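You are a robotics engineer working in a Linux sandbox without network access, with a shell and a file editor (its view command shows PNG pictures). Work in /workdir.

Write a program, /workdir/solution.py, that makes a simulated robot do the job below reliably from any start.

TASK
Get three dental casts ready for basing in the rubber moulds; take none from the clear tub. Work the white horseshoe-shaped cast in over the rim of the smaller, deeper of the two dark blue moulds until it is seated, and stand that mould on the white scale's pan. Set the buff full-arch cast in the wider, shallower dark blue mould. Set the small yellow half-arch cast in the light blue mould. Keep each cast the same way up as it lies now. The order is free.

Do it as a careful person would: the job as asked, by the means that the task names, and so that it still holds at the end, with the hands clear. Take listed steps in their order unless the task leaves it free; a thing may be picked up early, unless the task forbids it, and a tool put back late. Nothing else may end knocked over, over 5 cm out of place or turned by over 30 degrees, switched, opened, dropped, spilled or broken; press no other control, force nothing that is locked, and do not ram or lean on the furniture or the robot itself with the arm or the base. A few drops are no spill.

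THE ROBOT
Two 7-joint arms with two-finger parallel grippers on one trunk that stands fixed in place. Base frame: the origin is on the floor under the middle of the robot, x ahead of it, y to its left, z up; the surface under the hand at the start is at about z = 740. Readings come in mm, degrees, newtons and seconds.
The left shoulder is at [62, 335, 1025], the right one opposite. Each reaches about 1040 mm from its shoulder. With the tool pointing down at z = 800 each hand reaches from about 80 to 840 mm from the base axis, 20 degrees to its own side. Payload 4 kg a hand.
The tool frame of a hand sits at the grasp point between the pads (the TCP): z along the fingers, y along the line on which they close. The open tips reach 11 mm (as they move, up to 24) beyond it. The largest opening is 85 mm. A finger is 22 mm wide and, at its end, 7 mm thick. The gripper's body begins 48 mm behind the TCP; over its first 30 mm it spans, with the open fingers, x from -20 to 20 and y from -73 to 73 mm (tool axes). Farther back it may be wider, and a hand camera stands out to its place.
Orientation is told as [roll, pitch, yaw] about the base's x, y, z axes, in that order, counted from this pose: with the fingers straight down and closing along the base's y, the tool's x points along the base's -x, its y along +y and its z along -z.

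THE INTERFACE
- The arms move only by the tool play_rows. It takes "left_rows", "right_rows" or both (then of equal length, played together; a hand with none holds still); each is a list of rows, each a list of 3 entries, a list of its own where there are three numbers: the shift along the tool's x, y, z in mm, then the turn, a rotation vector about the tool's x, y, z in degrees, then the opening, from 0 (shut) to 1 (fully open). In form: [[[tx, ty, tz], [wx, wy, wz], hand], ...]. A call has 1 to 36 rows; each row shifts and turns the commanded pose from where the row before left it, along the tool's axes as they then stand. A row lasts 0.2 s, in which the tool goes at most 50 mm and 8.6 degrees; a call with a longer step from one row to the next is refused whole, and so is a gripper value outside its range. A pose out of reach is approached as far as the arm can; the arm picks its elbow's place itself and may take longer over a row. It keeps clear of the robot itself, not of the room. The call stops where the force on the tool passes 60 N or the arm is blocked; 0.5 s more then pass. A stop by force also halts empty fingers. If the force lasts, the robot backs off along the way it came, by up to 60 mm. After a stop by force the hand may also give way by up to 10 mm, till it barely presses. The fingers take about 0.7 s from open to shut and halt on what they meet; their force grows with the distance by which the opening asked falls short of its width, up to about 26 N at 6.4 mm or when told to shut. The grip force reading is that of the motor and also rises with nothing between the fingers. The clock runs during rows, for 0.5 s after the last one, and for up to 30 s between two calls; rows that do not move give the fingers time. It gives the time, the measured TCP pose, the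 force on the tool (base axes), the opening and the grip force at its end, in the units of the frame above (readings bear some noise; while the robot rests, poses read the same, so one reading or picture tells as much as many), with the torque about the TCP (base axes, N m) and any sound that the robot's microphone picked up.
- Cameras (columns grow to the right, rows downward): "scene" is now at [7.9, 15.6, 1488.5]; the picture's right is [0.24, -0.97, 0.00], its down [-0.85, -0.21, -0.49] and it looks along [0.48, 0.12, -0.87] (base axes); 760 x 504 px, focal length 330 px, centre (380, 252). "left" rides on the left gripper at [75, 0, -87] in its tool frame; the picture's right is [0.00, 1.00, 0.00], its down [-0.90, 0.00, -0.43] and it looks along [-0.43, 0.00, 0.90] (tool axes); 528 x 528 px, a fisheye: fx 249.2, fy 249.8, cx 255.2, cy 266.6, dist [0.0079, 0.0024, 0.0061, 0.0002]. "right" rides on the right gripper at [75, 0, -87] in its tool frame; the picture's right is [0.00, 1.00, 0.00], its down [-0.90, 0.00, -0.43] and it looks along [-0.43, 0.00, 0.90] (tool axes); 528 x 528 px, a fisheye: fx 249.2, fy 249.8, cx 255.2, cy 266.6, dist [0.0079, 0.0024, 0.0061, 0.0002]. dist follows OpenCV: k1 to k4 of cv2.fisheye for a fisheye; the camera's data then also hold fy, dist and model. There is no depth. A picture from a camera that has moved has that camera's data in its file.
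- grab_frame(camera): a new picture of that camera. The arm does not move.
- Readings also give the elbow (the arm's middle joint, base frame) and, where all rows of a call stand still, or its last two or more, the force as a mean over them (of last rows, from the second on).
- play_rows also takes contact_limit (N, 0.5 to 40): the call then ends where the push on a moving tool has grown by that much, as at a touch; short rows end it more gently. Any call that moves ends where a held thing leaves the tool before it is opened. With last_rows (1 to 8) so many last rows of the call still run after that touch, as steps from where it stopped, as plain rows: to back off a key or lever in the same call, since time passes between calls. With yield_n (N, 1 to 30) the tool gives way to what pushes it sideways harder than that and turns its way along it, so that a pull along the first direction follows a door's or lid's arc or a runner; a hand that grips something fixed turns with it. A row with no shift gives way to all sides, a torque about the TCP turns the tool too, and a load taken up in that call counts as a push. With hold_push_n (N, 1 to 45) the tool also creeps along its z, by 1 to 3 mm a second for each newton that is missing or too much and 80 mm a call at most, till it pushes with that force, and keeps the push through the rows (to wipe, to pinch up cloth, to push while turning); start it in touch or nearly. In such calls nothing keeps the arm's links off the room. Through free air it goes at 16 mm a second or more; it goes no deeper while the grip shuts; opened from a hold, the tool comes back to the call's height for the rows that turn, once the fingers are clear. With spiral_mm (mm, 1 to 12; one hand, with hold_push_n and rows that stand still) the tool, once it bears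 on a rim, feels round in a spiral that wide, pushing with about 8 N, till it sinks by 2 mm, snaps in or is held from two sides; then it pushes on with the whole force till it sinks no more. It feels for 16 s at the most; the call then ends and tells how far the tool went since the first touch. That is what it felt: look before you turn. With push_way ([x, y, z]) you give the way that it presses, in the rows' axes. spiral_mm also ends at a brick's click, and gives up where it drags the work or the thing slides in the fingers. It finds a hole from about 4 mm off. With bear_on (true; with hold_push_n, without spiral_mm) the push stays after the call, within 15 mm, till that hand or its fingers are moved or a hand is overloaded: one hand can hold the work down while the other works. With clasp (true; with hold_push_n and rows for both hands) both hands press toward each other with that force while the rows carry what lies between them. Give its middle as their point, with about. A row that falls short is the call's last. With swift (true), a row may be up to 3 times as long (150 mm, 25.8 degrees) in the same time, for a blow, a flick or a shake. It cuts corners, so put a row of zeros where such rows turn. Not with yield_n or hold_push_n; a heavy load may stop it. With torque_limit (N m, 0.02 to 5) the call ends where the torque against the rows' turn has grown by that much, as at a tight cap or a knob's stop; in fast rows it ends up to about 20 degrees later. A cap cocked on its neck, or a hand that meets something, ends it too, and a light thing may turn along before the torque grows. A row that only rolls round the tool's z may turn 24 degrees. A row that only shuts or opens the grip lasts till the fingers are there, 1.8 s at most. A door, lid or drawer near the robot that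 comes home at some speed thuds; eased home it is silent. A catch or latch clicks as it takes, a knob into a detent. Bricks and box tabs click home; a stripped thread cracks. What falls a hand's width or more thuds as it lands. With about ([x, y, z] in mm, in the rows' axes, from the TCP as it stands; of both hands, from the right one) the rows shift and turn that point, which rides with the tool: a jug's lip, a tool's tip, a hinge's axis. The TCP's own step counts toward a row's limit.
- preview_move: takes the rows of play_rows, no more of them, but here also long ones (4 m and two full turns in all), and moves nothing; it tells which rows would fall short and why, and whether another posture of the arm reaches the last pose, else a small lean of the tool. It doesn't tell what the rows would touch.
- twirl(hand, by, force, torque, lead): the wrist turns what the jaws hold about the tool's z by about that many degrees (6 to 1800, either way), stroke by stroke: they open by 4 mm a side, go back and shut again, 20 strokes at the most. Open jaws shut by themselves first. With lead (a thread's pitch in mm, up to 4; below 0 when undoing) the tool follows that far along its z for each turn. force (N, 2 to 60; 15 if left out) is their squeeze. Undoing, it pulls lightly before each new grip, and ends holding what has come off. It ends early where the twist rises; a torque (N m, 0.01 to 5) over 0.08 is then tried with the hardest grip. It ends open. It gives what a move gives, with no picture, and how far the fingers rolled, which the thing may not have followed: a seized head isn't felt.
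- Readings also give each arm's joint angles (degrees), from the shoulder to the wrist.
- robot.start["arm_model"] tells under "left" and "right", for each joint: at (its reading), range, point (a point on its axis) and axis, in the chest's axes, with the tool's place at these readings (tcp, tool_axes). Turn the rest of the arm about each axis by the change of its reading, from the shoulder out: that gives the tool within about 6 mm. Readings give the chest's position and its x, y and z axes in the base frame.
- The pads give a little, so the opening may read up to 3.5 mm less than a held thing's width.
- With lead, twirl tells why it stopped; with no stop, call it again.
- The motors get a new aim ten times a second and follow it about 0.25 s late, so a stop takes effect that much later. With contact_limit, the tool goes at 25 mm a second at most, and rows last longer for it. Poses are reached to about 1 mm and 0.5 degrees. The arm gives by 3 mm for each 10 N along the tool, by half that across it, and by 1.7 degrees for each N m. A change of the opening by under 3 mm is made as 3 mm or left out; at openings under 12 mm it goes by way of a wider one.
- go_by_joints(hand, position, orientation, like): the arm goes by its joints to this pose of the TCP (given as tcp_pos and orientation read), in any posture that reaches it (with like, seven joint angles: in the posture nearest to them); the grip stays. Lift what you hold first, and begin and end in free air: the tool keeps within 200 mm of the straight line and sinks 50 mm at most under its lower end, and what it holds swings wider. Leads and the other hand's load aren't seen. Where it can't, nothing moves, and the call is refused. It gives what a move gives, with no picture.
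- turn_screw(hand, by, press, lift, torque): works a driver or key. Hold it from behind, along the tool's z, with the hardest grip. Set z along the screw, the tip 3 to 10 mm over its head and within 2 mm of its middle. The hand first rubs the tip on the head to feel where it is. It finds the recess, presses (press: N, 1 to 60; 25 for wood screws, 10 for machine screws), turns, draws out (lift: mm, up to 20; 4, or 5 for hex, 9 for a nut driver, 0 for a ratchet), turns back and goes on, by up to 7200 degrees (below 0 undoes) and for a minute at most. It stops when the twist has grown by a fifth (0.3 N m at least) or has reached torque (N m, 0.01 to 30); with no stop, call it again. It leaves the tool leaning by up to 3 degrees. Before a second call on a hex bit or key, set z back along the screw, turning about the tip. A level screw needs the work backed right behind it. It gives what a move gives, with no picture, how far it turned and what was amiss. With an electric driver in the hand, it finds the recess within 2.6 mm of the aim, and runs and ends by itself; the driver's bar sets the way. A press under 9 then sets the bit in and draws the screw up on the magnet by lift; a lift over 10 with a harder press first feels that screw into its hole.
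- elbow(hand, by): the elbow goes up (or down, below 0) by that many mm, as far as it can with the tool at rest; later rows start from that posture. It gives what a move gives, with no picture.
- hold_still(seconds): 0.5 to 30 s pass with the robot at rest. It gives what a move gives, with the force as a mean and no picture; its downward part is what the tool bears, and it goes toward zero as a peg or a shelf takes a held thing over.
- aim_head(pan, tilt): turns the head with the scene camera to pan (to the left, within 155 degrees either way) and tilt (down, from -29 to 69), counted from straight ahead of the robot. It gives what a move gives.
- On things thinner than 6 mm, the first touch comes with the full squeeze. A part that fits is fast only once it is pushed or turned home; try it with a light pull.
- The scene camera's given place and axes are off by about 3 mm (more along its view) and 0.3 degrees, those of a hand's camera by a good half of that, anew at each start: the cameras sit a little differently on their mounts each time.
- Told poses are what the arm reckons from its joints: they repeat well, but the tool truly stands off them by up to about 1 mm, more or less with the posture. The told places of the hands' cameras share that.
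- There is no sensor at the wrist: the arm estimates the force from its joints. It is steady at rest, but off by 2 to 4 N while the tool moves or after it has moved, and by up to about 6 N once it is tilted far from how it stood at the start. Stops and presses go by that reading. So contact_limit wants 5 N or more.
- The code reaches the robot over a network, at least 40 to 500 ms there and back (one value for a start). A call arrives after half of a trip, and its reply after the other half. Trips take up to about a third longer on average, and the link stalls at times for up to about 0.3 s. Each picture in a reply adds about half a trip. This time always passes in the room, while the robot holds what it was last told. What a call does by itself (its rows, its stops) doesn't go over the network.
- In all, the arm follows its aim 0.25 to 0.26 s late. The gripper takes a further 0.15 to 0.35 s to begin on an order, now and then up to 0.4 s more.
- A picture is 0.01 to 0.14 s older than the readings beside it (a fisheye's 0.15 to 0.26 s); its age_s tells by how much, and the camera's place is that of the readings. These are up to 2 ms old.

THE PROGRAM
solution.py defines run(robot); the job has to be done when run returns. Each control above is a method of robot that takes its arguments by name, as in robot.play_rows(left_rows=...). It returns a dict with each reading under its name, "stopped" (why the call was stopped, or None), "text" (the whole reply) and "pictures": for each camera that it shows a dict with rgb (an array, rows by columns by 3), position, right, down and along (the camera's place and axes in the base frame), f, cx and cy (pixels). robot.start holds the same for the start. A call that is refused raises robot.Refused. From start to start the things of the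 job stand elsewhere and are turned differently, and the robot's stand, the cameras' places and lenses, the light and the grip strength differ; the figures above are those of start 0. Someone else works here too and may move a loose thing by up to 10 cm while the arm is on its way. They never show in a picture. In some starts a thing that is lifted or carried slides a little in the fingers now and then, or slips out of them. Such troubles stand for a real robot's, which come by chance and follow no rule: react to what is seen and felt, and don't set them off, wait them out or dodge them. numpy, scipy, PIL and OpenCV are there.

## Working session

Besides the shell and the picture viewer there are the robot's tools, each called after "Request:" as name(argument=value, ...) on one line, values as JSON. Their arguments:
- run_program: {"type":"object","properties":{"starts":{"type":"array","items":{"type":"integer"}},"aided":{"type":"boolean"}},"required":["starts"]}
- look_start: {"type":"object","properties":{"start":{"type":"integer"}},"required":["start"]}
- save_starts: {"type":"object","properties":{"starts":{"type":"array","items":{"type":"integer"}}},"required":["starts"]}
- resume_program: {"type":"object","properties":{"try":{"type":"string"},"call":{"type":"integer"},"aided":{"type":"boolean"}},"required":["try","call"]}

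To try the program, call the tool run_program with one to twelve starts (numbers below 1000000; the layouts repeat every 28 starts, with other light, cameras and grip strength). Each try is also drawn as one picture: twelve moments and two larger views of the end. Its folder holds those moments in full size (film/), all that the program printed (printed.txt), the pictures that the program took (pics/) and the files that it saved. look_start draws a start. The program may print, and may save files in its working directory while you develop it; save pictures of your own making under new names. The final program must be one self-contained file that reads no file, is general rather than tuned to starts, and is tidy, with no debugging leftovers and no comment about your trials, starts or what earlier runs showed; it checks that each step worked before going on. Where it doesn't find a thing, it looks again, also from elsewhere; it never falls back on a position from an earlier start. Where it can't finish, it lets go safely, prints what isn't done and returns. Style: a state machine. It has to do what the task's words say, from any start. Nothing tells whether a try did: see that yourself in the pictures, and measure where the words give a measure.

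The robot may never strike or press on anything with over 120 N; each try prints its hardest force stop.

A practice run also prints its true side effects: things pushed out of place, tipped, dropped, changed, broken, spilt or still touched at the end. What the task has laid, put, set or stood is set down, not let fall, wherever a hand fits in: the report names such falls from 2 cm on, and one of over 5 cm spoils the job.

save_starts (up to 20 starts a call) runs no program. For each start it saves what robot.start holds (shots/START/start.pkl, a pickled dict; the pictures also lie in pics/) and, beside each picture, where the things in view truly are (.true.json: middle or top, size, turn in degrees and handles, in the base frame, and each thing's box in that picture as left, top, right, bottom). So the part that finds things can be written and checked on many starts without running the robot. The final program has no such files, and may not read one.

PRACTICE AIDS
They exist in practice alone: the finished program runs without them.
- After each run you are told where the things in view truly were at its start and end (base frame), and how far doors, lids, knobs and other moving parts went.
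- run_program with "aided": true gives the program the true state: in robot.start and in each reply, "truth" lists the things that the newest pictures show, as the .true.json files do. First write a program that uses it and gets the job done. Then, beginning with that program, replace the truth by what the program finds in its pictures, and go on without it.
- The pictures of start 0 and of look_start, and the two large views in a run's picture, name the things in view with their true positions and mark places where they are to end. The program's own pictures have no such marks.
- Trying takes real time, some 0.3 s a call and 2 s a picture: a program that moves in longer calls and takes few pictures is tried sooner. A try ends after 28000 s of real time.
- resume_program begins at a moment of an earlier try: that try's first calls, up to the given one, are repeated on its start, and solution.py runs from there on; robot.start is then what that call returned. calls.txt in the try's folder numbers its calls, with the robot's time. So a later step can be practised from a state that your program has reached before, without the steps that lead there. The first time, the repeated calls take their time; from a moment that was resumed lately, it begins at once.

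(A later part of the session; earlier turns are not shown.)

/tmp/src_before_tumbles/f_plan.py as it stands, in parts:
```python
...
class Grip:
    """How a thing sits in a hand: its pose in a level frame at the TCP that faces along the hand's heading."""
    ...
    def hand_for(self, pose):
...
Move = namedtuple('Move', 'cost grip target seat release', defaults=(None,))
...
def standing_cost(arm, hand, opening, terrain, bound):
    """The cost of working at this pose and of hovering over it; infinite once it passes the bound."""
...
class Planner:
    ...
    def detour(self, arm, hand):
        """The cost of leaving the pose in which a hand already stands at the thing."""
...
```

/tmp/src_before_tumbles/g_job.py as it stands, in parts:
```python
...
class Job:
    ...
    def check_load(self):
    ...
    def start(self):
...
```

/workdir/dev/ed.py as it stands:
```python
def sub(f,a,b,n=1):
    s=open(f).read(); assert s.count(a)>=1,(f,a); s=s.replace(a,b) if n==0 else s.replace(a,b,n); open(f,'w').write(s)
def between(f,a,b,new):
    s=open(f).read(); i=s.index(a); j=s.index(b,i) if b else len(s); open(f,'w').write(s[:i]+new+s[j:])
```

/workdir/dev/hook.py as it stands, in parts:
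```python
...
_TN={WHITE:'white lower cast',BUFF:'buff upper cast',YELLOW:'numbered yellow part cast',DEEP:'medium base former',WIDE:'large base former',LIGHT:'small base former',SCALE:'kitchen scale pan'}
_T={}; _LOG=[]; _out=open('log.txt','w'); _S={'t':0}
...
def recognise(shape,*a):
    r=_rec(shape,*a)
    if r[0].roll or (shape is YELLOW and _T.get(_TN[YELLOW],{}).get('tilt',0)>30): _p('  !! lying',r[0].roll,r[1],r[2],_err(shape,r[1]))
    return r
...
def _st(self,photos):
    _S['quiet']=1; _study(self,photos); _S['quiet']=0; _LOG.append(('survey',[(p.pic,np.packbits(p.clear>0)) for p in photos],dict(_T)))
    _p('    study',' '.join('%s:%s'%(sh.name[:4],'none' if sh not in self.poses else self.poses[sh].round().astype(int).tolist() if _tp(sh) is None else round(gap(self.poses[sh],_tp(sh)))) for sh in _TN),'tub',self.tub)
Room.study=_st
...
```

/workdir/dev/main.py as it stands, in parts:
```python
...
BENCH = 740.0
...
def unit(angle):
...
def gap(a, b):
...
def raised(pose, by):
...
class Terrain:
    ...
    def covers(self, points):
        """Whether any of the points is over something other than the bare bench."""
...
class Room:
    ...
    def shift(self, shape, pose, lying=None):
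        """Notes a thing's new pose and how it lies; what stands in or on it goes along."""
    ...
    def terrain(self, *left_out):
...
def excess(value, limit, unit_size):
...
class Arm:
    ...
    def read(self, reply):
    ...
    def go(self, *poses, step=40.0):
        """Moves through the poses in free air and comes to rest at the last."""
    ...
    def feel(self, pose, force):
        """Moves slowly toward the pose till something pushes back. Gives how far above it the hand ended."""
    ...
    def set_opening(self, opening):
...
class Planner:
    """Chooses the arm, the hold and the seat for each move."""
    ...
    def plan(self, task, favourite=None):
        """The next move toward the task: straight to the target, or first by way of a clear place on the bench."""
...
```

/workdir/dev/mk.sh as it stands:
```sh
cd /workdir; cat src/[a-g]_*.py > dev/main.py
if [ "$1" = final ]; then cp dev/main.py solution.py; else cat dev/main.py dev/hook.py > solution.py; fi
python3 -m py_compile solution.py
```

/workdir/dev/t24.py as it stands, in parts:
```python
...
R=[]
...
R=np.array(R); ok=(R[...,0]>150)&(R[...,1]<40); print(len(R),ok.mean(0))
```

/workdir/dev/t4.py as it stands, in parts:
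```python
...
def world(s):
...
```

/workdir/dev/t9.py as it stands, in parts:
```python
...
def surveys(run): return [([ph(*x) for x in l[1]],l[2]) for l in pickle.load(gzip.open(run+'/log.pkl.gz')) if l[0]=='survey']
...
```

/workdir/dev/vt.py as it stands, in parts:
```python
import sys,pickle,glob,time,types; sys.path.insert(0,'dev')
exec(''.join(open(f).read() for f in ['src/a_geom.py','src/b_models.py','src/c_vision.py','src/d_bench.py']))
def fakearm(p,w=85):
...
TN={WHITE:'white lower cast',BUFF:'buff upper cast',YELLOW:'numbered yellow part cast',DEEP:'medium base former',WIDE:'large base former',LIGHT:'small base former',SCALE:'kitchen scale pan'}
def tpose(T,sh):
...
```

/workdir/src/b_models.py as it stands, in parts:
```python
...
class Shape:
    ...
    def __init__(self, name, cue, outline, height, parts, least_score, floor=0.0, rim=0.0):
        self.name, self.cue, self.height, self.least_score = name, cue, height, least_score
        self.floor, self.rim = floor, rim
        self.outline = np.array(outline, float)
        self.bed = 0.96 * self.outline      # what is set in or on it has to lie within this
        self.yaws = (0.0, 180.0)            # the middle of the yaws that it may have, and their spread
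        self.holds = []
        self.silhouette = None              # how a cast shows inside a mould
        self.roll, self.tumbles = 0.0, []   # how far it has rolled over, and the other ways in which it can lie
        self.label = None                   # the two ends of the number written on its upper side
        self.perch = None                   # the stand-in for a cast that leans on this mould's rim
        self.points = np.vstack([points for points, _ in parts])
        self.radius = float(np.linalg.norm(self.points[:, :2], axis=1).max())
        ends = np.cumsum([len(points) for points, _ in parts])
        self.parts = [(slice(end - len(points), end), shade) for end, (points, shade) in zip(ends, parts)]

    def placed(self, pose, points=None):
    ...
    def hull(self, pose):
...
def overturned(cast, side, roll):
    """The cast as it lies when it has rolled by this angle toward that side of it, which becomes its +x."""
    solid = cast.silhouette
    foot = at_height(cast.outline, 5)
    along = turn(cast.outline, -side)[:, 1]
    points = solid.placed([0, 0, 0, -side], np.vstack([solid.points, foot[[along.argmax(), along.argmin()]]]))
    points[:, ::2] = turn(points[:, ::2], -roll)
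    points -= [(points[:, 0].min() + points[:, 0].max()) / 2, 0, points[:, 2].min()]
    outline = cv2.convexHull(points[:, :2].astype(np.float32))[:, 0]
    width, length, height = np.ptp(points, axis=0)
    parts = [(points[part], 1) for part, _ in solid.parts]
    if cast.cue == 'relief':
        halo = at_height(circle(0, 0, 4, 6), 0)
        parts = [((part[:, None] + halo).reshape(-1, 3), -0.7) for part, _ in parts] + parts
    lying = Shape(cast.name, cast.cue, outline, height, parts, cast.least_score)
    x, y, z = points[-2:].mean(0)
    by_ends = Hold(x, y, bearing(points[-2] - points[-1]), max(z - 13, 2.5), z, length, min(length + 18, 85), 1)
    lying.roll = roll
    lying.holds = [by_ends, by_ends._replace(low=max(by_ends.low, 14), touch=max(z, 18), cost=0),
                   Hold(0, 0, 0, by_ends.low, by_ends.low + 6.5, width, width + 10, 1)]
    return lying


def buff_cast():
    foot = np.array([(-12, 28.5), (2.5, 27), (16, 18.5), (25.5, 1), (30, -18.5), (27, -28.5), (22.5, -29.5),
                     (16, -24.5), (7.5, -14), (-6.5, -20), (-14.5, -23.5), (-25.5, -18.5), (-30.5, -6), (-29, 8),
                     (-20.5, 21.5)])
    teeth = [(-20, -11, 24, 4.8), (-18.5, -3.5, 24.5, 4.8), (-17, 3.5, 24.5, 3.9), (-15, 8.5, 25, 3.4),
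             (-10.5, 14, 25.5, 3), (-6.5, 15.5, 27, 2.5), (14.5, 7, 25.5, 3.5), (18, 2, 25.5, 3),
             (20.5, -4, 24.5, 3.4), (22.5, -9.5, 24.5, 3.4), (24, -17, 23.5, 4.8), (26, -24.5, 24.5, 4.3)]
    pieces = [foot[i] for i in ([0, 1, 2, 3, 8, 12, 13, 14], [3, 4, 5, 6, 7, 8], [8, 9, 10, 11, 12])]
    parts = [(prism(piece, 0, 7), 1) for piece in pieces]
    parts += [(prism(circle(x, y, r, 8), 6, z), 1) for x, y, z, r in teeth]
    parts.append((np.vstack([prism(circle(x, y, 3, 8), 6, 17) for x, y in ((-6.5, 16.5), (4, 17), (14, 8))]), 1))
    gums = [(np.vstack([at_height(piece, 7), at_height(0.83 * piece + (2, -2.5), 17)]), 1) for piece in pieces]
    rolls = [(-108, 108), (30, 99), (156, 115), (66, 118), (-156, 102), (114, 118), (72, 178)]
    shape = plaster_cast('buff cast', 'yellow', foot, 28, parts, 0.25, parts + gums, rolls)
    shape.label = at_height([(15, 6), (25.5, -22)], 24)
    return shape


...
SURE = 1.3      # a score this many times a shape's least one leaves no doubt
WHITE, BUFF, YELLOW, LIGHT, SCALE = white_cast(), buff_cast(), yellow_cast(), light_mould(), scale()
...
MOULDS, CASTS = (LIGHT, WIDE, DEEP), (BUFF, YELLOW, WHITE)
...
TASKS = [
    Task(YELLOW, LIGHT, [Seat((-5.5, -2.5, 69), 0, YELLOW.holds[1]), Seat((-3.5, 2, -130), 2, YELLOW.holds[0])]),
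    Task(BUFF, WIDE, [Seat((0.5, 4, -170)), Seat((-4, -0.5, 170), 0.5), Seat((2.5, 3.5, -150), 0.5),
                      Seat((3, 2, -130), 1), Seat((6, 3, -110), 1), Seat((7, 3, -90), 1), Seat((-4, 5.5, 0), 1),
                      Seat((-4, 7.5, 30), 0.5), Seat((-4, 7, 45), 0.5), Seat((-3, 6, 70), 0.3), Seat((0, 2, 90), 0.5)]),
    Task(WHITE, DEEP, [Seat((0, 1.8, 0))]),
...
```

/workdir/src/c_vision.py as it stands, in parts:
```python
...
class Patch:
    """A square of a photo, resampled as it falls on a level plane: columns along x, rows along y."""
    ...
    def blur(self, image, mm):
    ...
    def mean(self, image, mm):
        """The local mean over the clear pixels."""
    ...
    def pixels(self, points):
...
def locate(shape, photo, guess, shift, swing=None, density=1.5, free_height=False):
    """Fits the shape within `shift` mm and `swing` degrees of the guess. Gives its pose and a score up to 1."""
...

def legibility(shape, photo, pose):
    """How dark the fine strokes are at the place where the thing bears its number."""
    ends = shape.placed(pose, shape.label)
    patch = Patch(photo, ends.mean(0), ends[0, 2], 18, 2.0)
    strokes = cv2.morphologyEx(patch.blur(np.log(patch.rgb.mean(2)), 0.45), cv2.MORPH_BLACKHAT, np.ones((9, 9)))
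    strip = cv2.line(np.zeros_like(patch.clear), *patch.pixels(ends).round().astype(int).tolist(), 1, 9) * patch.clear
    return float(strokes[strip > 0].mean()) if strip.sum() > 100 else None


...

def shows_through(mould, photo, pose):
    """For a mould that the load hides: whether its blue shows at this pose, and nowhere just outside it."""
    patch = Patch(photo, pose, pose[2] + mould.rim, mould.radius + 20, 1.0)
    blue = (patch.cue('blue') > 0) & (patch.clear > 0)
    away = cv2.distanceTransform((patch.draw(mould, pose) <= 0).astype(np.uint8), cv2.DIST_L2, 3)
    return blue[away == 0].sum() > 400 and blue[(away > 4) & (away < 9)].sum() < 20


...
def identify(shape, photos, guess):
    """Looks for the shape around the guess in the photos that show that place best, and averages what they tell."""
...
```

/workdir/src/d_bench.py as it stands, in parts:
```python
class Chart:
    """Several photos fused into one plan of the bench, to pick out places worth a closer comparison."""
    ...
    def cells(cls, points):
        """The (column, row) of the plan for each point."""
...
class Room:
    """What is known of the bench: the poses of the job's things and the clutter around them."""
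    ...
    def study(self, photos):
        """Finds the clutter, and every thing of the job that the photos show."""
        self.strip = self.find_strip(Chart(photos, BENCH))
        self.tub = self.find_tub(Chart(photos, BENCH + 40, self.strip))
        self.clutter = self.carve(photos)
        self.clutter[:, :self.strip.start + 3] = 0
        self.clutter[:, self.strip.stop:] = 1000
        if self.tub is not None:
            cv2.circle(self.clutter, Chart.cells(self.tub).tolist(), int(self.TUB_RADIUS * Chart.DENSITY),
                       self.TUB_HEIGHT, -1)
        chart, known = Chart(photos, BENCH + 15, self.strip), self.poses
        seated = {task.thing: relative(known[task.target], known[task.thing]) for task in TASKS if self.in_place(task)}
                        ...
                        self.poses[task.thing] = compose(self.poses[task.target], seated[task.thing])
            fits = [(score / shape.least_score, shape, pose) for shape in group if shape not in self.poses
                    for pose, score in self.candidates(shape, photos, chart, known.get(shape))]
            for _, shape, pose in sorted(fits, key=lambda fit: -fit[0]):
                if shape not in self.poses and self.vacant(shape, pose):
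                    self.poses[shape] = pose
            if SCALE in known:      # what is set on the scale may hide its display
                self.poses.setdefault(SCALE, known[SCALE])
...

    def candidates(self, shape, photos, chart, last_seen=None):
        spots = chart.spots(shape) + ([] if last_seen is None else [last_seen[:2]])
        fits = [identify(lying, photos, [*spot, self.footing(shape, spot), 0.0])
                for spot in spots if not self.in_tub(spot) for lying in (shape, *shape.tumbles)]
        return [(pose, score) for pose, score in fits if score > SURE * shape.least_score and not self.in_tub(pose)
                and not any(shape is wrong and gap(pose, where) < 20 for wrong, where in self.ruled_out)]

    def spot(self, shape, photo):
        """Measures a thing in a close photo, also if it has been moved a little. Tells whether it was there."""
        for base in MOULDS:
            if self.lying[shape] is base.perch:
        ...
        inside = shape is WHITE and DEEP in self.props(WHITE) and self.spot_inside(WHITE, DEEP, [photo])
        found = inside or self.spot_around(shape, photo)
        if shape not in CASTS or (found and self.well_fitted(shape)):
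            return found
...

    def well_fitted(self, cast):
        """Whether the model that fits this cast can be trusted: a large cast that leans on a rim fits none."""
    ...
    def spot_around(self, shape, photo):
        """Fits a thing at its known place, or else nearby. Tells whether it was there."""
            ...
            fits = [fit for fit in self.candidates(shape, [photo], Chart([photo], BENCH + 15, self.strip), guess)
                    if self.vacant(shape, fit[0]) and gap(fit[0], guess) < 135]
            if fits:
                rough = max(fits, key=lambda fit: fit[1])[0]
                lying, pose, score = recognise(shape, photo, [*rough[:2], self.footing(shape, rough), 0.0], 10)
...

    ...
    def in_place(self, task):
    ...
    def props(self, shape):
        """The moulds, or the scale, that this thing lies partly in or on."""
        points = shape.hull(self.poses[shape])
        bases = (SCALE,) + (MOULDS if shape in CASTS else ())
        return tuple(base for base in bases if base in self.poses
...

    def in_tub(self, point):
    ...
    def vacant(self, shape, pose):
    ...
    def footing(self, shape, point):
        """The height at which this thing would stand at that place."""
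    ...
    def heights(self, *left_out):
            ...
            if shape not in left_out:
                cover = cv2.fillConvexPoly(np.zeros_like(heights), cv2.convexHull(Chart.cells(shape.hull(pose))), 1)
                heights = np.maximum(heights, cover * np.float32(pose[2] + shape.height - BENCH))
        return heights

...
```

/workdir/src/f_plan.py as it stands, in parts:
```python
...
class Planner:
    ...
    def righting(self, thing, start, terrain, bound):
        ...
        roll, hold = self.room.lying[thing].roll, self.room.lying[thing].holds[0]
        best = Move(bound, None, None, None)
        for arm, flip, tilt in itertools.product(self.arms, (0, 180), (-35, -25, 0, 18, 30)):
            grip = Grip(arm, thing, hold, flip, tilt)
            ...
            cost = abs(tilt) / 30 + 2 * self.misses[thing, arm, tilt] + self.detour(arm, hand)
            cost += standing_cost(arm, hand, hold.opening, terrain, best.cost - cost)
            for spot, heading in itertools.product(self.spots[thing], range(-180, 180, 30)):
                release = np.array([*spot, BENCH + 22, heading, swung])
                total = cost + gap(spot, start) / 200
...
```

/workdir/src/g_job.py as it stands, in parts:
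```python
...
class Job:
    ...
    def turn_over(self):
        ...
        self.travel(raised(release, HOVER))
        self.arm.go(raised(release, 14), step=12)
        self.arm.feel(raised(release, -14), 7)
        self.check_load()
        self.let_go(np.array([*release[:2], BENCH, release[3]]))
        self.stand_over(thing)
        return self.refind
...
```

```bash
cd /workdir && cat > /tmp/e7.py <<'EOF'
exec(open('dev/ed.py').read())
between('src/c_vision.py','def legibility(','def shows_through','''def legibility(cast, photo, pose):
    """What speaks for the cast being right way up, as a score: fine dark strokes where its teeth or number belong."""
    ends = cast.placed(pose, cast.marks)
    patch = Patch(photo, ends.mean(0), ends[0, 2], 22, 2.0)
    strokes = cv2.morphologyEx(patch.blur(np.log(patch.rgb.mean(2)), 0.45), cv2.MORPH_BLACKHAT, np.ones((9, 9)))
    strip = cv2.line(np.zeros_like(patch.clear), *patch.pixels(ends).round().astype(int).tolist(), 1, 9) * patch.clear
    return float(np.clip(7 * (strokes[strip > 0].mean() - 0.042), -0.2, 0.12)) if strip.sum() > 100 else 0.0


def recognise(shape, photo, guess, shift):
    """Fits each way in which the thing can lie, and gives the best with its pose and score."""
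    upright = shape, *locate(shape, photo, guess, shift)
    if not shape.tumbles:
        return upright
    rival = max(((lying, *locate(lying, photo, guess, shift)) for lying in shape.tumbles), key=lambda fit: fit[2])
    return rival if rival[2] > upright[2] + legibility(shape, photo, upright[1]) else upright


''')
sub('src/b_models.py','shape.label','shape.marks',0)
sub('src/b_models.py','''        self.label = None                   # the two ends of the number written on its upper side''','''        self.marks = None                   # the ends of a row of teeth, or of the number, on its upper side''')
sub('src/b_models.py',"max(z - 13, 2.5)","max(z - 10, 2.5)")
sub('src/d_bench.py','''            fits = [(score / shape.least_score, shape, pose) for shape in group if shape not in self.poses
                    for pose, score in self.candidates(shape, photos, chart, known.get(shape))]
            for _, shape, pose in sorted(fits, key=lambda fit: -fit[0]):
                if shape not in self.poses and self.vacant(shape, pose):
                    self.poses[shape] = pose
''','''            fits = [(shape, *fit) for shape in group if shape not in self.poses
                    for fit in self.candidates(shape, photos, chart, known.get(shape))]
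            for shape, lying, pose, _ in sorted(fits, key=lambda fit: -fit[-1]):
                if shape not in self.poses and self.vacant(shape, pose):
                    self.poses[shape], self.lying[shape] = pose, lying
''')
between('src/d_bench.py','    def candidates(','    def spot(self','''    def candidates(self, shape, photos, chart, last_seen=None):
        """Where the thing may be: how it lies there, its pose, and a merit that favours the right way up."""
        spots = chart.spots(shape) + ([] if last_seen is None else [last_seen[:2]])
        fits = [(lying, *identify(lying, photos, [*spot, self.footing(shape, spot), 0.0]))
                for spot in spots if not self.in_tub(spot) for lying in (shape, *shape.tumbles)]
        return [(lying, pose, score / shape.least_score + 0.35 * (lying is shape)) for lying, pose, score in fits
                if score > SURE * shape.least_score and not self.in_tub(pose)
                and not any(shape is wrong and gap(pose, where) < 20 for wrong, where in self.ruled_out)]

''')
sub('src/d_bench.py','''        found = inside or self.spot_around(shape, photo)''','''        found = (inside and legibility(WHITE, photo, self.poses[WHITE]) >= 0) or self.spot_around(shape, photo)''')
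sub('src/d_bench.py','''if self.vacant(shape, fit[0]) and gap(fit[0], guess) < 135]''','''if self.vacant(shape, fit[1]) and gap(fit[1], guess) < 135]''')
sub('src/d_bench.py','''rough = max(fits, key=lambda fit: fit[1])[0]''','''_, rough, _ = max(fits, key=lambda fit: fit[-1])''')
sub('src/d_bench.py','''        points = shape.hull(self.poses[shape])
''','''        points = self.lying[shape].hull(self.poses[shape])
''')
sub('src/d_bench.py','''                cover = cv2.fillConvexPoly(np.zeros_like(heights), cv2.convexHull(Chart.cells(shape.hull(pose))), 1)
                heights = np.maximum(heights, cover * np.float32(pose[2] + shape.height - BENCH))
''','''                hull = self.lying[shape].hull(pose)
                cover = cv2.fillConvexPoly(np.zeros_like(heights), cv2.convexHull(Chart.cells(hull)), 1)
                heights = np.maximum(heights, cover * np.float32(hull[:, 2].max() - BENCH))
''')
between('src/f_plan.py','''        best = Move(bound, None, None, None)
        for arm, flip, tilt in''','''            cost += standing_cost(arm, hand, hold.opening''','''        steepest, height = (80, 35) if roll > 170 else (65, 22)
        best = Move(bound, None, None, None)
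        for arm, flip, tilt in itertools.product(self.arms, (0, 180), (-45, -35, -25, 0, 18, 30)):
            grip = Grip(arm, thing, hold, flip, tilt)
            hand = grip.hand_for(start)
            swung = np.clip(tilt + np.sign(unit(hand[3] - start[3])[0]) * (roll - 25), -35, steepest)
            left = roll - abs(swung - tilt)
            if left > min(63, roll - 50):
                continue
            cost = abs(tilt) / 30 + excess(left, 50, 8) + 2 * self.misses[thing, arm, tilt] + self.detour(arm, hand)
''')
sub('src/f_plan.py',"[*spot, BENCH + 22, heading, swung]","[*spot, BENCH + height, heading, swung]")
sub('src/g_job.py','''        self.arm.go(raised(release, 14), step=12)
        self.arm.feel(raised(release, -14), 7)
        self.check_load()
''','''        self.arm.feel(raised(release, -14), 7)
        self.check_load()
        self.arm.set_opening(Arm.FULL)
''')
sub('dev/hook.py',"(shape is YELLOW and _T.get(_TN[YELLOW],{}).get('tilt',0)>30)","(shape in CASTS and (_T.get(_TN[shape],{}).get('tilt') or 0)>30)")
sub('dev/hook.py',"'%s:%s'%(sh.name[:4],","'%s:%s'%(sh.name[:4]+('@%d'%self.lying[sh].roll if self.lying[sh].roll else ''),")
EOF
python3 /tmp/e7.py; sh dev/mk.sh; cat > dev/t30.py <<'EOF'
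# study on logged surveys; print only what is off
exec(open('dev/t9.py').read().split("if __name__")[0])
n=0; t0=time.process_time()
for run in [r for a in sys.argv[2:] for r in sorted(glob.glob('runs/'+a))]:
    S=surveys(run); S=[S[0]] if sys.argv[1]=='first' else [S[-1]] if sys.argv[1]=='last' else S
    for i,(P,T) in enumerate(S):
        r=Room(); r.study(P); n+=1; out=[]
        for sh in TN:
            t=T.get(TN[sh]); tilt=(t or {}).get('tilt') or 0
            if sh not in r.poses: out.append('%s none(tilt %d)'%(sh.name[:4],tilt))
            elif r.lying[sh] is not sh or tilt>20 or (t and gap(r.poses[sh],tpose(T,sh))>8): out.append('%s %s roll %d tilt %d gap %s'%(sh.name[:4],r.lying[sh].name[:4],r.lying[sh].roll,tilt,round(gap(r.poses[sh],tpose(T,sh))) if t else r.poses[sh].round()))
        if out: print(run[5:],i,' | '.join(out),flush=True)
print(n,'surveys, cpu each',(time.process_time()-t0)/n)
EOF
(timeout 570 python3 dev/t30.py last '028*' 026_start130 >/tmp/a.txt 2>&1 & timeout 570 python3 dev/t30.py first '020*' '026*' > /tmp/b.txt 2>&1; wait); cat /tmp/a.txt /tmp/b.txt
```

```text
028_start0 0 whit none(tilt 116)
028_start16 0 whit whit roll 177 tilt 176 gap 4 | buff buff roll 108 tilt 113 gap 2
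028_start7 0 whit whit roll 177 tilt 176 gap 2
028_start9 0 whit whit roll 177 tilt 176 gap 1 | buff buff roll 178 tilt 176 gap 2
026_start130 0 buff buff roll 115 tilt 0 gap [ 586.   84.  740. -120.]
7 surveys, cpu each 15.695019263714286
17 surveys, cpu each 15.462868999235294
```

```bash
cd /workdir && cat > dev/t31.py <<'EOF'
exec(open('dev/t4.py').read().split("if __name__")[0])
rng=np.random.default_rng(int(sys.argv[1]))
for k in range(14):
    s=rng.integers(28); R,arms=world(s); task=TASKS[1+k%2]; sh=task.thing; ly=sh.tumbles[-1] if k%4 else sh.tumbles[rng.integers(6)]
    while 1:
        p=R.poses[sh]+rng.random()*(R.poses[task.target]-R.poses[sh]); p[3]=rng.uniform(-180,180); p[:2]+=rng.normal(size=2)*30
        if not R.terrain(sh).covers(ly.hull(p)): break
    R.poses[sh],R.lying[sh]=p,ly; out=[]
    for i in range(3):
        t=time.time(); m=Planner(R,arms).plan(task)
        if not m: out.append('NONE'); break
        out.append('%s %s t%d cost %.0f %s (%.0fs)'%(m.grip.thing.name[:4],m.grip.arm.side,m.grip.tilt,m.cost,'regrip' if m.release is None else m.release.round().tolist(),time.time()-t))
        if m.release is not None: break
        R.shift(m.grip.thing,m.seat,R.lying[m.grip.thing])
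    print(s,ly.roll,p.round().tolist(),' | '.join(out),flush=True)
EOF
(timeout 570 python3 dev/t31.py 1 >/tmp/a.txt 2>&1 & timeout 570 python3 dev/t31.py 2 > /tmp/b.txt 2>&1; wait); cat /tmp/a.txt /tmp/b.txt
```

```text
13 118 [837.0, 83.0, 740.0, -103.0] buff left t30 cost 19 regrip (0s) | buff right t30 cost 1 [540.0, 240.0, 762.0, -180.0, -35.0] (0s)
27 177 [385.0, 67.0, 740.0, -6.0] whit right t-35 cost 12 [400.0, 160.0, 775.0, 0.0, 80.0] (2s)
26 178 [905.0, 54.0, 740.0, -171.0] NONE
26 177 [635.0, 202.0, 740.0, 119.0] whit left t0 cost 16 regrip (2s) | whit right t-45 cost 10 [640.0, -40.0, 775.0, -30.0, 80.0] (2s)
23 115 [840.0, -53.0, 740.0, -25.0] buff right t35 cost 14 regrip (1s) | buff left t0 cost 0 [580.0, -80.0, 762.0, -120.0, 65.0] (0s)
4 177 [614.0, 210.0, 740.0, 95.0] whit left t-45 cost 7 [500.0, 200.0, 775.0, 90.0, 80.0] (0s)
3 178 [765.0, 99.0, 740.0, 59.0] buff left t25 cost 15 regrip (0s) | buff right t-45 cost 3 [500.0, 140.0, 775.0, -30.0, 80.0] (0s)
10 177 [491.0, 325.0, 740.0, -140.0] whit left t0 cost 11 regrip (2s) | whit left t-45 cost 5 [680.0, 40.0, 775.0, -90.0, 80.0] (0s)
4 99 [721.0, 177.0, 740.0, 28.0] buff left t0 cost 8 regrip (1s) | buff right t18 cost 1 [520.0, 140.0, 762.0, -60.0, -35.0] (0s)
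4 177 [571.0, 224.0, 740.0, -152.0] whit left t0 cost 13 regrip (2s) | whit left t-45 cost 7 [500.0, 200.0, 775.0, 90.0, 80.0] (0s)
22 178 [855.0, 281.0, 740.0, 2.0] buff left t25 cost 12 regrip (1s) | buff right t-45 cost 4 [520.0, 120.0, 775.0, -30.0, 80.0] (0s)
25 177 [551.0, 271.0, 740.0, -126.0] whit left t-45 cost 9 [420.0, 220.0, 775.0, 30.0, 80.0] (2s)
21 102 [760.0, -6.0, 740.0, -135.0] buff right t18 cost 2 [580.0, 60.0, 762.0, -90.0, -35.0] (0s)
8 177 [546.0, 215.0, 740.0, -97.0] whit right t-35 cost 6 [500.0, 160.0, 775.0, -30.0, 80.0] (0s)
23 99 [736.0, 127.0, 740.0, 113.0] buff left t10 cost 8 regrip (1s) | buff left t0 cost 0 [580.0, -80.0, 762.0, -120.0, 65.0] (0s)
22 177 [554.0, 237.0, 740.0, -160.0] whit right t-35 cost 6 [520.0, 140.0, 775.0, -30.0, 80.0] (0s)
20 178 [585.0, 129.0, 740.0, 48.0] buff left t-45 cost 7 [480.0, 180.0, 775.0, 90.0, 80.0] (0s)
10 177 [551.0, 346.0, 740.0, -55.0] whit left t-45 cost 6 [680.0, 40.0, 775.0, -90.0, 80.0] (0s)
10 118 [880.0, 182.0, 740.0, 153.0] buff left t-35 cost 75 [600.0, 40.0, 762.0, -120.0, 58.0] (0s)
21 177 [479.0, 314.0, 740.0, -142.0] whit left t0 cost 13 regrip (2s) | whit right t-45 cost 6 [540.0, 200.0, 775.0, 120.0, 80.0] (0s)
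14 178 [708.0, 111.0, 740.0, 130.0] buff left t0 cost 60 regrip (0s) | buff left t-45 cost 54 [620.0, 320.0, 775.0, 90.0, 80.0] (0s)
19 177 [429.0, 264.0, 740.0, 119.0] whit left t0 cost 11 regrip (1s) | whit left t-45 cost 3 [560.0, -20.0, 775.0, -120.0, 80.0] (0s)
17 115 [723.0, 138.0, 740.0, -102.0] buff left t0 cost 8 regrip (1s) | buff right t30 cost 1 [500.0, 60.0, 762.0, 120.0, -35.0] (0s)
14 177 [640.0, 228.0, 740.0, 143.0] whit left t0 cost 29 regrip (1s) | whit right t-45 cost 23 [660.0, 260.0, 775.0, 90.0, 80.0] (2s)
19 178 [677.0, 233.0, 740.0, -118.0] buff left t-45 cost 4 [560.0, -20.0, 775.0, -120.0, 80.0] (0s)
2 177 [498.0, 276.0, 740.0, 68.0] whit left t-45 cost 18 [460.0, 200.0, 775.0, -60.0, 80.0] (2s)
0 102 [630.0, 337.0, 740.0, 118.0] buff left t0 cost 2 [620.0, 80.0, 762.0, 60.0, 65.0] (0s)
8 177 [566.0, 209.0, 740.0, -65.0] whit right t-45 cost 3 [500.0, 160.0, 775.0, -30.0, 80.0] (0s)
```

```bash
cd /workdir && grep -H "^survey\|^finish" runs/028_start{7,9,16}/log.txt | cut -c6-; sh dev/mk.sh
```

```text
028_start7/log.txt:survey 2 t 16
028_start7/log.txt:survey 49 t 134
028_start7/log.txt:finish 65 t 162
028_start9/log.txt:survey 2 t 17
028_start9/log.txt:survey 25 t 79
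028_start9/log.txt:survey 66 t 196
028_start9/log.txt:finish 82 t 228
028_start16/log.txt:survey 2 t 16
028_start16/log.txt:survey 50 t 132
028_start16/log.txt:finish 66 t 157
```

Request:
resume_program(try="026_start130", call=45, aided=true)

```text
start 130: the program ran to its end; ended at 335 s after 130 calls; force stops 0; side effects: none; picture: runs/029_start130/film.png
truly, at the start (base frame, mm): white lower cast middle [461.0, 345.0, 752.0], turned 138.0 degrees; medium base former middle [519.0, 200.0, 754.0], turned 87.0 degrees; kitchen scale pan top [558.0, -150.0, 758.0], turned -90.0 degrees; buff upper cast middle [602.0, 356.0, 754.0], turned 5.0 degrees; large base former middle [800.0, -77.0, 750.0], turned 146.0 degrees; numbered yellow part cast middle [416.0, 205.0, 751.0], turned 176.0 degrees; small base former middle [409.0, 59.0, 756.0], turned -91.0 degrees; blue impression tray middle [601.0, 521.0, 782.0], turned 139.0 degrees; yellow cast scrap middle [591.0, 544.0, 784.0], turned -157.0 degrees; yellow cast scrap middle [578.0, 495.0, 774.0], turned -121.0 degrees; yellow cast scrap middle [595.0, 474.0, 778.0], turned -130.0 degrees; white cast scrap middle [542.0, 506.0, 767.0], turned -66.0 degrees; yellow cast scrap middle [572.0, 544.0, 772.0], turned -146.0 degrees; buff cast scrap middle [574.0, 517.0, 765.0], turned -144.0 degrees; clear tub middle [604.0, 515.0, 774.0], turned -148.0 degrees; yellow cast scrap middle [622.0, 532.0, 766.0], turned -77.0 degrees
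truly, at the end (base frame, mm): white lower cast middle [557.0, -148.0, 773.0], turned 90.0 degrees; medium base former middle [560.0, -148.0, 772.0], turned 90.0 degrees; kitchen scale pan top [558.0, -150.0, 758.0], turned -90.0 degrees; buff upper cast middle [782.0, -99.0, 758.0], turned -16.0 degrees; large base former middle [783.0, -95.0, 750.0], turned 154.0 degrees; numbered yellow part cast middle [406.0, 65.0, 755.0], turned -20.0 degrees; small base former middle [410.0, 59.0, 756.0], turned -91.0 degrees; hollow printed model middle [406.0, 443.0, 754.0], turned -90.0 degrees; printed arch model middle [438.0, 562.0, 751.0], turned -90.0 degrees; white cast scrap middle [542.0, 506.0, 767.0], turned -66.0 degrees; yellow cast scrap middle [578.0, 495.0, 774.0], turned -121.0 degrees; yellow cast scrap middle [572.0, 544.0, 772.0], turned -146.0 degrees; blue impression tray middle [601.0, 521.0, 782.0], turned 139.0 degrees; yellow cast scrap middle [595.0, 474.0, 778.0], turned -130.0 degrees; yellow cast scrap middle [591.0, 544.0, 784.0], turned -157.0 degrees; collet ring middle [438.0, 694.0, 753.0], turned to 0.0 degrees (shut 0.0, open 60.0)
truly, parts that move: kitchen scale tare button slides from 0 (shut) to 2 (open) mm: -0 at the start, -0 to -0 on the way, -0 at the end; collet ring turns from 0 (shut) to 60 (open) degrees: 0 at the start, 0 to 0 on the way, 0 at the end
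Done: the three casts are in their moulds, and the deep mould stands on the scale.
```

```bash
cd /workdir; ls runs | tail -3; cut -c1-170 runs/029_start130/log.txt | grep -v "see .* \(white\|deep\|scale\|light\|yellow\)"
```

```text
028_start7
028_start9
029_start130
survey 2 t 98
  !! leaning buff cast [824.8, -50.2, 740.0, 55.9] err [4.8, -25.2, 20.0, -142.1] tilt 111
    study whit:4 buff:26 yell:0 deep:3 wide:3 ligh:none scal:2 tub [616.0, 524.0]
    plan buff cast buff cast: left tilt 25 dir 0/23 cost 22.4 -> None [600.0, 40.0, 740.0, 0.0] cpu 0.3
    plan white cast white cast: left tilt 0 dir 0/14 cost 1.9 -> deep mould [520.0, 201.0, 743.0, 87.0] cpu 0.0
approach 17 t 119
grasp 20 t 137 w 80.0 j [-8, 32, -9, 114, 8, 35, -54]
    feel 9 left 0.0 F [-0.4, 1.1, 1.8] w 80.0 
    shut 61.2 39.0
carry 25 t 144 w 60.0 j [-7, 31, -8, 115, 7, 35, -54]
lower 27 t 147
    feel 7 left 0.1 F [-0.9, 1.1, 0.3] w 60.0 
verify 33 t 155 w 68.8 j [2, 38, -21, 100, 18, 46, -31]
press 34 t 155
    feel 10 left 10.39 F [-0.6, 1.0, 1.4] w 42.0 touch
    feel 10 left 8.71 F [-2.1, 0.4, 1.0] w 12.0 touch
    plan buff cast buff cast: left tilt 25 dir 0/23 cost 22.4 -> None [600.0, 40.0, 740.0, 0.0] cpu 0.3
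    plan deep mould deep mould: left tilt 0 dir 90/10 cost 0.3 -> scale [559.0, -151.0, 758.0, 90.0] cpu 0.0
approach 43 t 170
grasp 46 t 176 w 85.2 j [-10, 48, -43, 97, 40, 52, 44]
    feel 9 left -0.43 F [0.0, 1.2, 1.4] w 85.2 
    shut 74.4 38.5
carry 51 t 183 w 74.4 j [-10, 48, -43, 97, 40, 52, 42]
lower 53 t 186
    feel 7 left 18.37 F [-0.4, 0.5, 1.4] w 74.4 touch
verify 57 t 193 w 82.8 j [35, 70, -37, 34, 34, 82, 35]
    plan buff cast buff cast: left tilt 25 dir 0/23 cost 22.4 -> None [560.0, 100.0, 740.0, 0.0] cpu 0.3
approach 58 t 193
    route clash 7.8 via [690.0, -98.8, 828.1, -61.9, 12.6] goal [821.0, -47.6, 828.4, 325.9, 25.0]
    see 61 wide mould  [803.9, -76.2, 740.0, 146.8] 0.56 err [3.9, 0.8, 0.0, 0.8] tilt 0
grasp 61 t 197 w 82.8 j [21, 77, -30, 19, 28, 62, 5]
    feel 9 left -0.9 F [-0.9, 0.7, 0.8] w 82.8 
    shut 27.2 35.0
    see 67 wide mould  [797.6, -77.8, 740.0, 150.8] 0.1 err [14.6, 17.2, 0.0, -3.2] tilt 0
    see 67 wide mould  [798.6, -70.4, 785.0, 150.4] 0.23 err [15.6, 24.6, 45.0, -3.6] tilt 0
carry 67 t 206 w 27.2 j [21, 77, -32, 18, 30, 62, 3]
    route clash 8.1 via [690.6, 29.3, 829.0, -61.5, 25.0] goal [559.4, 105.2, 829.3, -89.9, 25.0]
lower 69 t 210
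    feel 7 left 29.91 F [-0.6, 1.1, 0.5] w 27.2 touch
refind 73 t 217
    see 74 buff cast  [567.7, 108.2, 740.0, 143.2] 0.13 err [21.7, -16.8, 20.0, 10.2] tilt 111
  !! lying 99 [557.5, 117.0, 740.0, -166.5] 0.24 err [11.5, -8.0, 20.0, 60.5] tilt 111
    see 74 buff cast  [548.8, 124.9, 740.0, -24.0] 0.27 err [2.8, -0.1, 20.0, -157.0] tilt 111
  !! lying 115 [547.2, 122.8, 740.0, -174.0] 0.43 err [1.2, -2.2, 20.0, 53.0] tilt 111
    plan buff cast buff cast: right tilt 30 dir 87/12 cost 1.1 -> None [560.0, 100.0, 762.0, -60.0, -35.0] cpu 0.0
approach 74 t 217
    see 78 buff cast  [547.8, 119.2, 740.0, -22.5] 0.27 err [1.8, -5.8, 20.0, -155.5] tilt 111
  !! lying 115 [547.4, 124.8, 740.0, -173.2] 0.42 err [1.4, -0.2, 20.0, 53.8] tilt 111
grasp 78 t 231 w 71.2 j [57, 50, 7, 82, 32, 32, -74]
    feel 9 left 0.7 F [0.1, 0.1, -0.3] w 71.2 
    shut 54.0 38.5
turn_over 83 t 240
    feel 7 left 23.4 F [0.8, -0.7, -2.3] w 54.0 touch
refind 90 t 260
    see 91 buff cast  [563.1, 97.8, 740.0, -35.2] 0.54 err [2.1, -1.2, 0.0, 0.8] tilt 0
    plan buff cast buff cast: right tilt 18 dir 150/11 cost 2.6 -> wide mould [801.0, -79.0, 744.0, -23.0] cpu 0.1
approach 91 t 260
    see 95 buff cast  [562.2, 98.8, 740.0, -36.4] 0.55 err [1.2, -0.2, 0.0, -0.4] tilt 0
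grasp 95 t 272 w 84.8 j [30, 50, -22, 80, 36, 39, -44]
    feel 9 left -0.13 F [1.6, -0.3, -0.3] w 84.8 
    shut 63.2 38.3
    see 99 buff cast  [562.7, 100.0, 740.0, -36.9] 0.58 err [1.7, 0.0, 0.0, 0.1] tilt 1
carry 100 t 279 w 62.8 j [32, 50, -21, 80, 36, 39, -44]
    see 102 buff cast HAND [732.5, -121.2, 778.3, -26.5] 0.58 err [0.5, -1.2, 1.3, -1.5] tilt 6
    see 102 wide mould  [788.3, -93.4, 740.0, -118.6] 0.25 err [5.3, 1.6, 0.0, 87.4] tilt 0
    see 102 wide mould  [783.8, -95.7, 740.0, 154.8] 0.63 err [0.8, -0.7, 0.0, 0.8] tilt 0
    see 104 buff cast HAND [722.9, -153.7, 784.9, -16.6] 0.57 err [0.9, -1.7, 0.9, -2.6] tilt 6
    see 104 wide mould  [784.2, -96.1, 740.0, 154.0] 0.62 err [1.2, -1.1, 0.0, 0.0] tilt 0
lower 104 t 286
    see 106 buff cast HAND [782.6, -100.4, 774.6, -17.1] 0.62 err [0.6, -1.4, -0.4, -2.1] tilt 6
    see 106 wide mould  [784.2, -96.1, 740.0, 154.2] 0.56 err [1.2, -1.1, 0.0, 0.2] tilt 0
    feel 7 left 0.13 F [-0.1, 0.3, 0.8] w 61.2 
verify 110 t 294 w 72.8 j [0, 68, -42, 44, 33, 61, 22]
    see 111 wide mould  [784.5, -95.4, 740.0, 155.9] 0.53 err [1.5, -0.4, 0.0, 1.9] tilt 0
    see 111 buff cast  [781.7, -99.4, 744.0, -15.0] 0.36 err [-0.3, -0.4, 0.0, 1.0] tilt 0
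survey 111 t 294
    study whit:2 buff:2 yell:3 deep:2 wide:4 ligh:2 scal:2 tub [604.0, 528.0]
verify 127 t 320
finish 129 t 330
```

```bash
cd /workdir && python3 - <<'EOF'
exec(open('dev/ed.py').read())
between('src/d_bench.py','    def well_fitted','    def spot_around','''    def well_fitted(self, cast):
        """Whether the model that fits this cast can be trusted: a large cast that leans on a rim has none."""
        seated = any(task.thing is cast and self.in_place(task) for task in TASKS)
        return seated or cast is YELLOW or self.lying[cast].roll > 0

''')
EOF
sh dev/mk.sh
```

```text
(no output)
```

Request:
resume_program(try="028_start16", call=50, aided=true)

```text
start 16: the program ran to its end; ended at 636 s after 245 calls; force stops 0; side effects: none; picture: runs/030_start16/film.png
truly, at the start (base frame, mm): white lower cast middle [683.0, 274.0, 752.0], turned -59.0 degrees; medium base former middle [377.0, 283.0, 754.0], turned -88.0 degrees; kitchen scale pan top [608.0, -150.0, 758.0], turned -90.0 degrees; buff upper cast middle [468.0, 280.0, 754.0], turned -15.0 degrees; large base former middle [668.0, 77.0, 750.0], turned -92.0 degrees; numbered yellow part cast middle [450.0, 140.0, 751.0], turned 136.0 degrees; small base former middle [457.0, 4.0, 756.0], turned -164.0 degrees; kitchen scale middle [590.0, -150.0, 749.0], turned -90.0 degrees; kitchen scale tare button middle [504.0, -205.0, 759.0], slid to -0.0 (shut 0.0, open 2.0); hollow printed model middle [456.0, 443.0, 754.0], turned -90.0 degrees; yellow cast scrap middle [645.0, 474.0, 778.0], turned -130.0 degrees; white cast scrap middle [592.0, 506.0, 767.0], turned -66.0 degrees; yellow cast scrap middle [628.0, 495.0, 774.0], turned -121.0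 degrees; blue impression tray middle [651.0, 521.0, 782.0], turned 139.0 degrees; yellow upper cast middle [635.0, 483.0, 757.0], turned 33.0 degrees; buff cast scrap middle [624.0, 517.0, 765.0], turned -144.0 degrees
truly, at the end (base frame, mm): white lower cast middle [499.0, 161.0, 751.0], turned 31.0 degrees; medium base former middle [377.0, 283.0, 754.0], turned -88.0 degrees; kitchen scale pan top [608.0, -150.0, 758.0], turned -90.0 degrees; buff upper cast middle [674.0, 77.0, 758.0], turned 97.0 degrees; large base former middle [668.0, 77.0, 750.0], turned -92.0 degrees; numbered yellow part cast middle [460.0, 5.0, 755.0], turned 67.0 degrees; small base former middle [457.0, 4.0, 756.0], turned -164.0 degrees; hollow printed model middle [456.0, 443.0, 754.0], turned -90.0 degrees; printed arch model middle [488.0, 562.0, 751.0], turned -90.0 degrees; white cast scrap middle [592.0, 506.0, 767.0], turned -66.0 degrees; collet ring middle [488.0, 694.0, 753.0], turned to 0.0 degrees (shut 0.0, open 60.0); handpiece middle [484.0, 698.0, 753.0], turned 53.0 degrees; yellow cast scrap middle [628.0, 495.0, 774.0], turned -121.0 degrees; yellow cast scrap middle [622.0, 544.0, 772.0], turned -146.0 degrees; blue impression tray middle [651.0, 521.0, 782.0], turned 139.0 degrees; yellow cast scrap middle [641.0, 544.0, 784.0], turned -157.0 degrees
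truly, parts that move: kitchen scale tare button slides from 0 (shut) to 2 (open) mm: -0 at the start, -0 to -0 on the way, -0 at the end; collet ring turns from 0 (shut) to 60 (open) degrees: 0 at the start, 0 to 0 on the way, 0 at the end
Setback: the white cast is not where it was seen
Setback: the white cast is not where it was seen
Setback: the white cast is not where it was seen
Setback: the white cast is not where it was seen
Setback: the white cast is not where it was seen
Not done: the white cast is not set in place on the deep mould.
Not done: the deep mould is not set in place on the scale.
```

Request:
resume_program(try="028_start9", call=66, aided=true)

```text
start 9: the program ran to its end; ended at 721 s after 203 calls; force stops 0; side effects: upper cast tipped; picture: runs/031_start9/film.png
truly, at the start (base frame, mm): white lower cast middle [418.0, 274.0, 752.0], turned 64.0 degrees; medium base former middle [571.0, 134.0, 754.0], turned 175.0 degrees; kitchen scale pan top [558.0, -200.0, 758.0], turned -90.0 degrees; buff upper cast middle [792.0, 404.0, 754.0], turned -87.0 degrees; large base former middle [701.0, -29.0, 750.0], turned 56.0 degrees; numbered yellow part cast middle [522.0, 247.0, 751.0], turned 20.0 degrees; small base former middle [365.0, 25.0, 756.0], turned 160.0 degrees; yellow cast scrap middle [595.0, 424.0, 778.0], turned -130.0 degrees; yellow cast scrap middle [577.0, 446.0, 774.0], turned -121.0 degrees; white cast scrap middle [542.0, 456.0, 767.0], turned -66.0 degrees; blue impression tray middle [601.0, 472.0, 782.0], turned 139.0 degrees; yellow upper cast middle [585.0, 433.0, 757.0], turned 33.0 degrees; buff cast scrap middle [573.0, 467.0, 765.0], turned -144.0 degrees; hollow printed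 model middle [406.0, 393.0, 754.0], turned -90.0 degrees; yellow cast scrap middle [591.0, 495.0, 784.0], turned -157.0 degrees; kitchen scale middle [540.0, -200.0, 749.0], turned -90.0 degrees
truly, at the end (base frame, mm): white lower cast middle [440.0, 142.0, 780.0], turned 57.0 degrees; medium base former middle [574.0, 139.0, 754.0], turned 175.0 degrees; kitchen scale pan top [558.0, -200.0, 758.0], turned -90.0 degrees; buff upper cast middle [445.0, 138.0, 753.0], turned -168.0 degrees; large base former middle [701.0, -29.0, 750.0], turned 56.0 degrees; numbered yellow part cast middle [370.0, 27.0, 755.0], turned -129.0 degrees; small base former middle [365.0, 25.0, 756.0], turned 160.0 degrees; hollow printed model middle [406.0, 393.0, 754.0], turned -90.0 degrees; printed arch model middle [438.0, 512.0, 751.0], turned -90.0 degrees; white cast scrap middle [542.0, 456.0, 767.0], turned -66.0 degrees; collet ring middle [438.0, 644.0, 753.0], turned to 0.0 degrees (shut 0.0, open 60.0); handpiece middle [434.0, 648.0, 753.0], turned 53.0 degrees; yellow cast scrap middle [572.0, 494.0, 772.0], turned -146.0 degrees; yellow cast scrap middle [577.0, 446.0, 774.0], turned -121.0 degrees; yellow cast scrap middle [591.0, 495.0, 784.0], turned -157.0 degrees; blue impression tray middle [601.0, 472.0, 782.0], turned 139.0 degrees
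truly, parts that move: collet ring turns from 0 (shut) to 60 (open) degrees: 0 at the start, 0 to 0 on the way, 0 at the end; kitchen scale tare button slides from 0 (shut) to 2 (open) mm: -0 at the start, -0 to -0 on the way, -0 at the end
Setback: the buff cast is not where it was seen
Setback: the left arm was stopped: stopped in row 4 (left hand): the held thing left the tool; the commanded pose is now the measured one
Setback: the white cast is not where it was seen
Not done: the buff cast is not set in place on the wide mould.
Not done: the white cast is not set in place on the deep mould.
Not done: the deep mould is not set in place on the scale.
```

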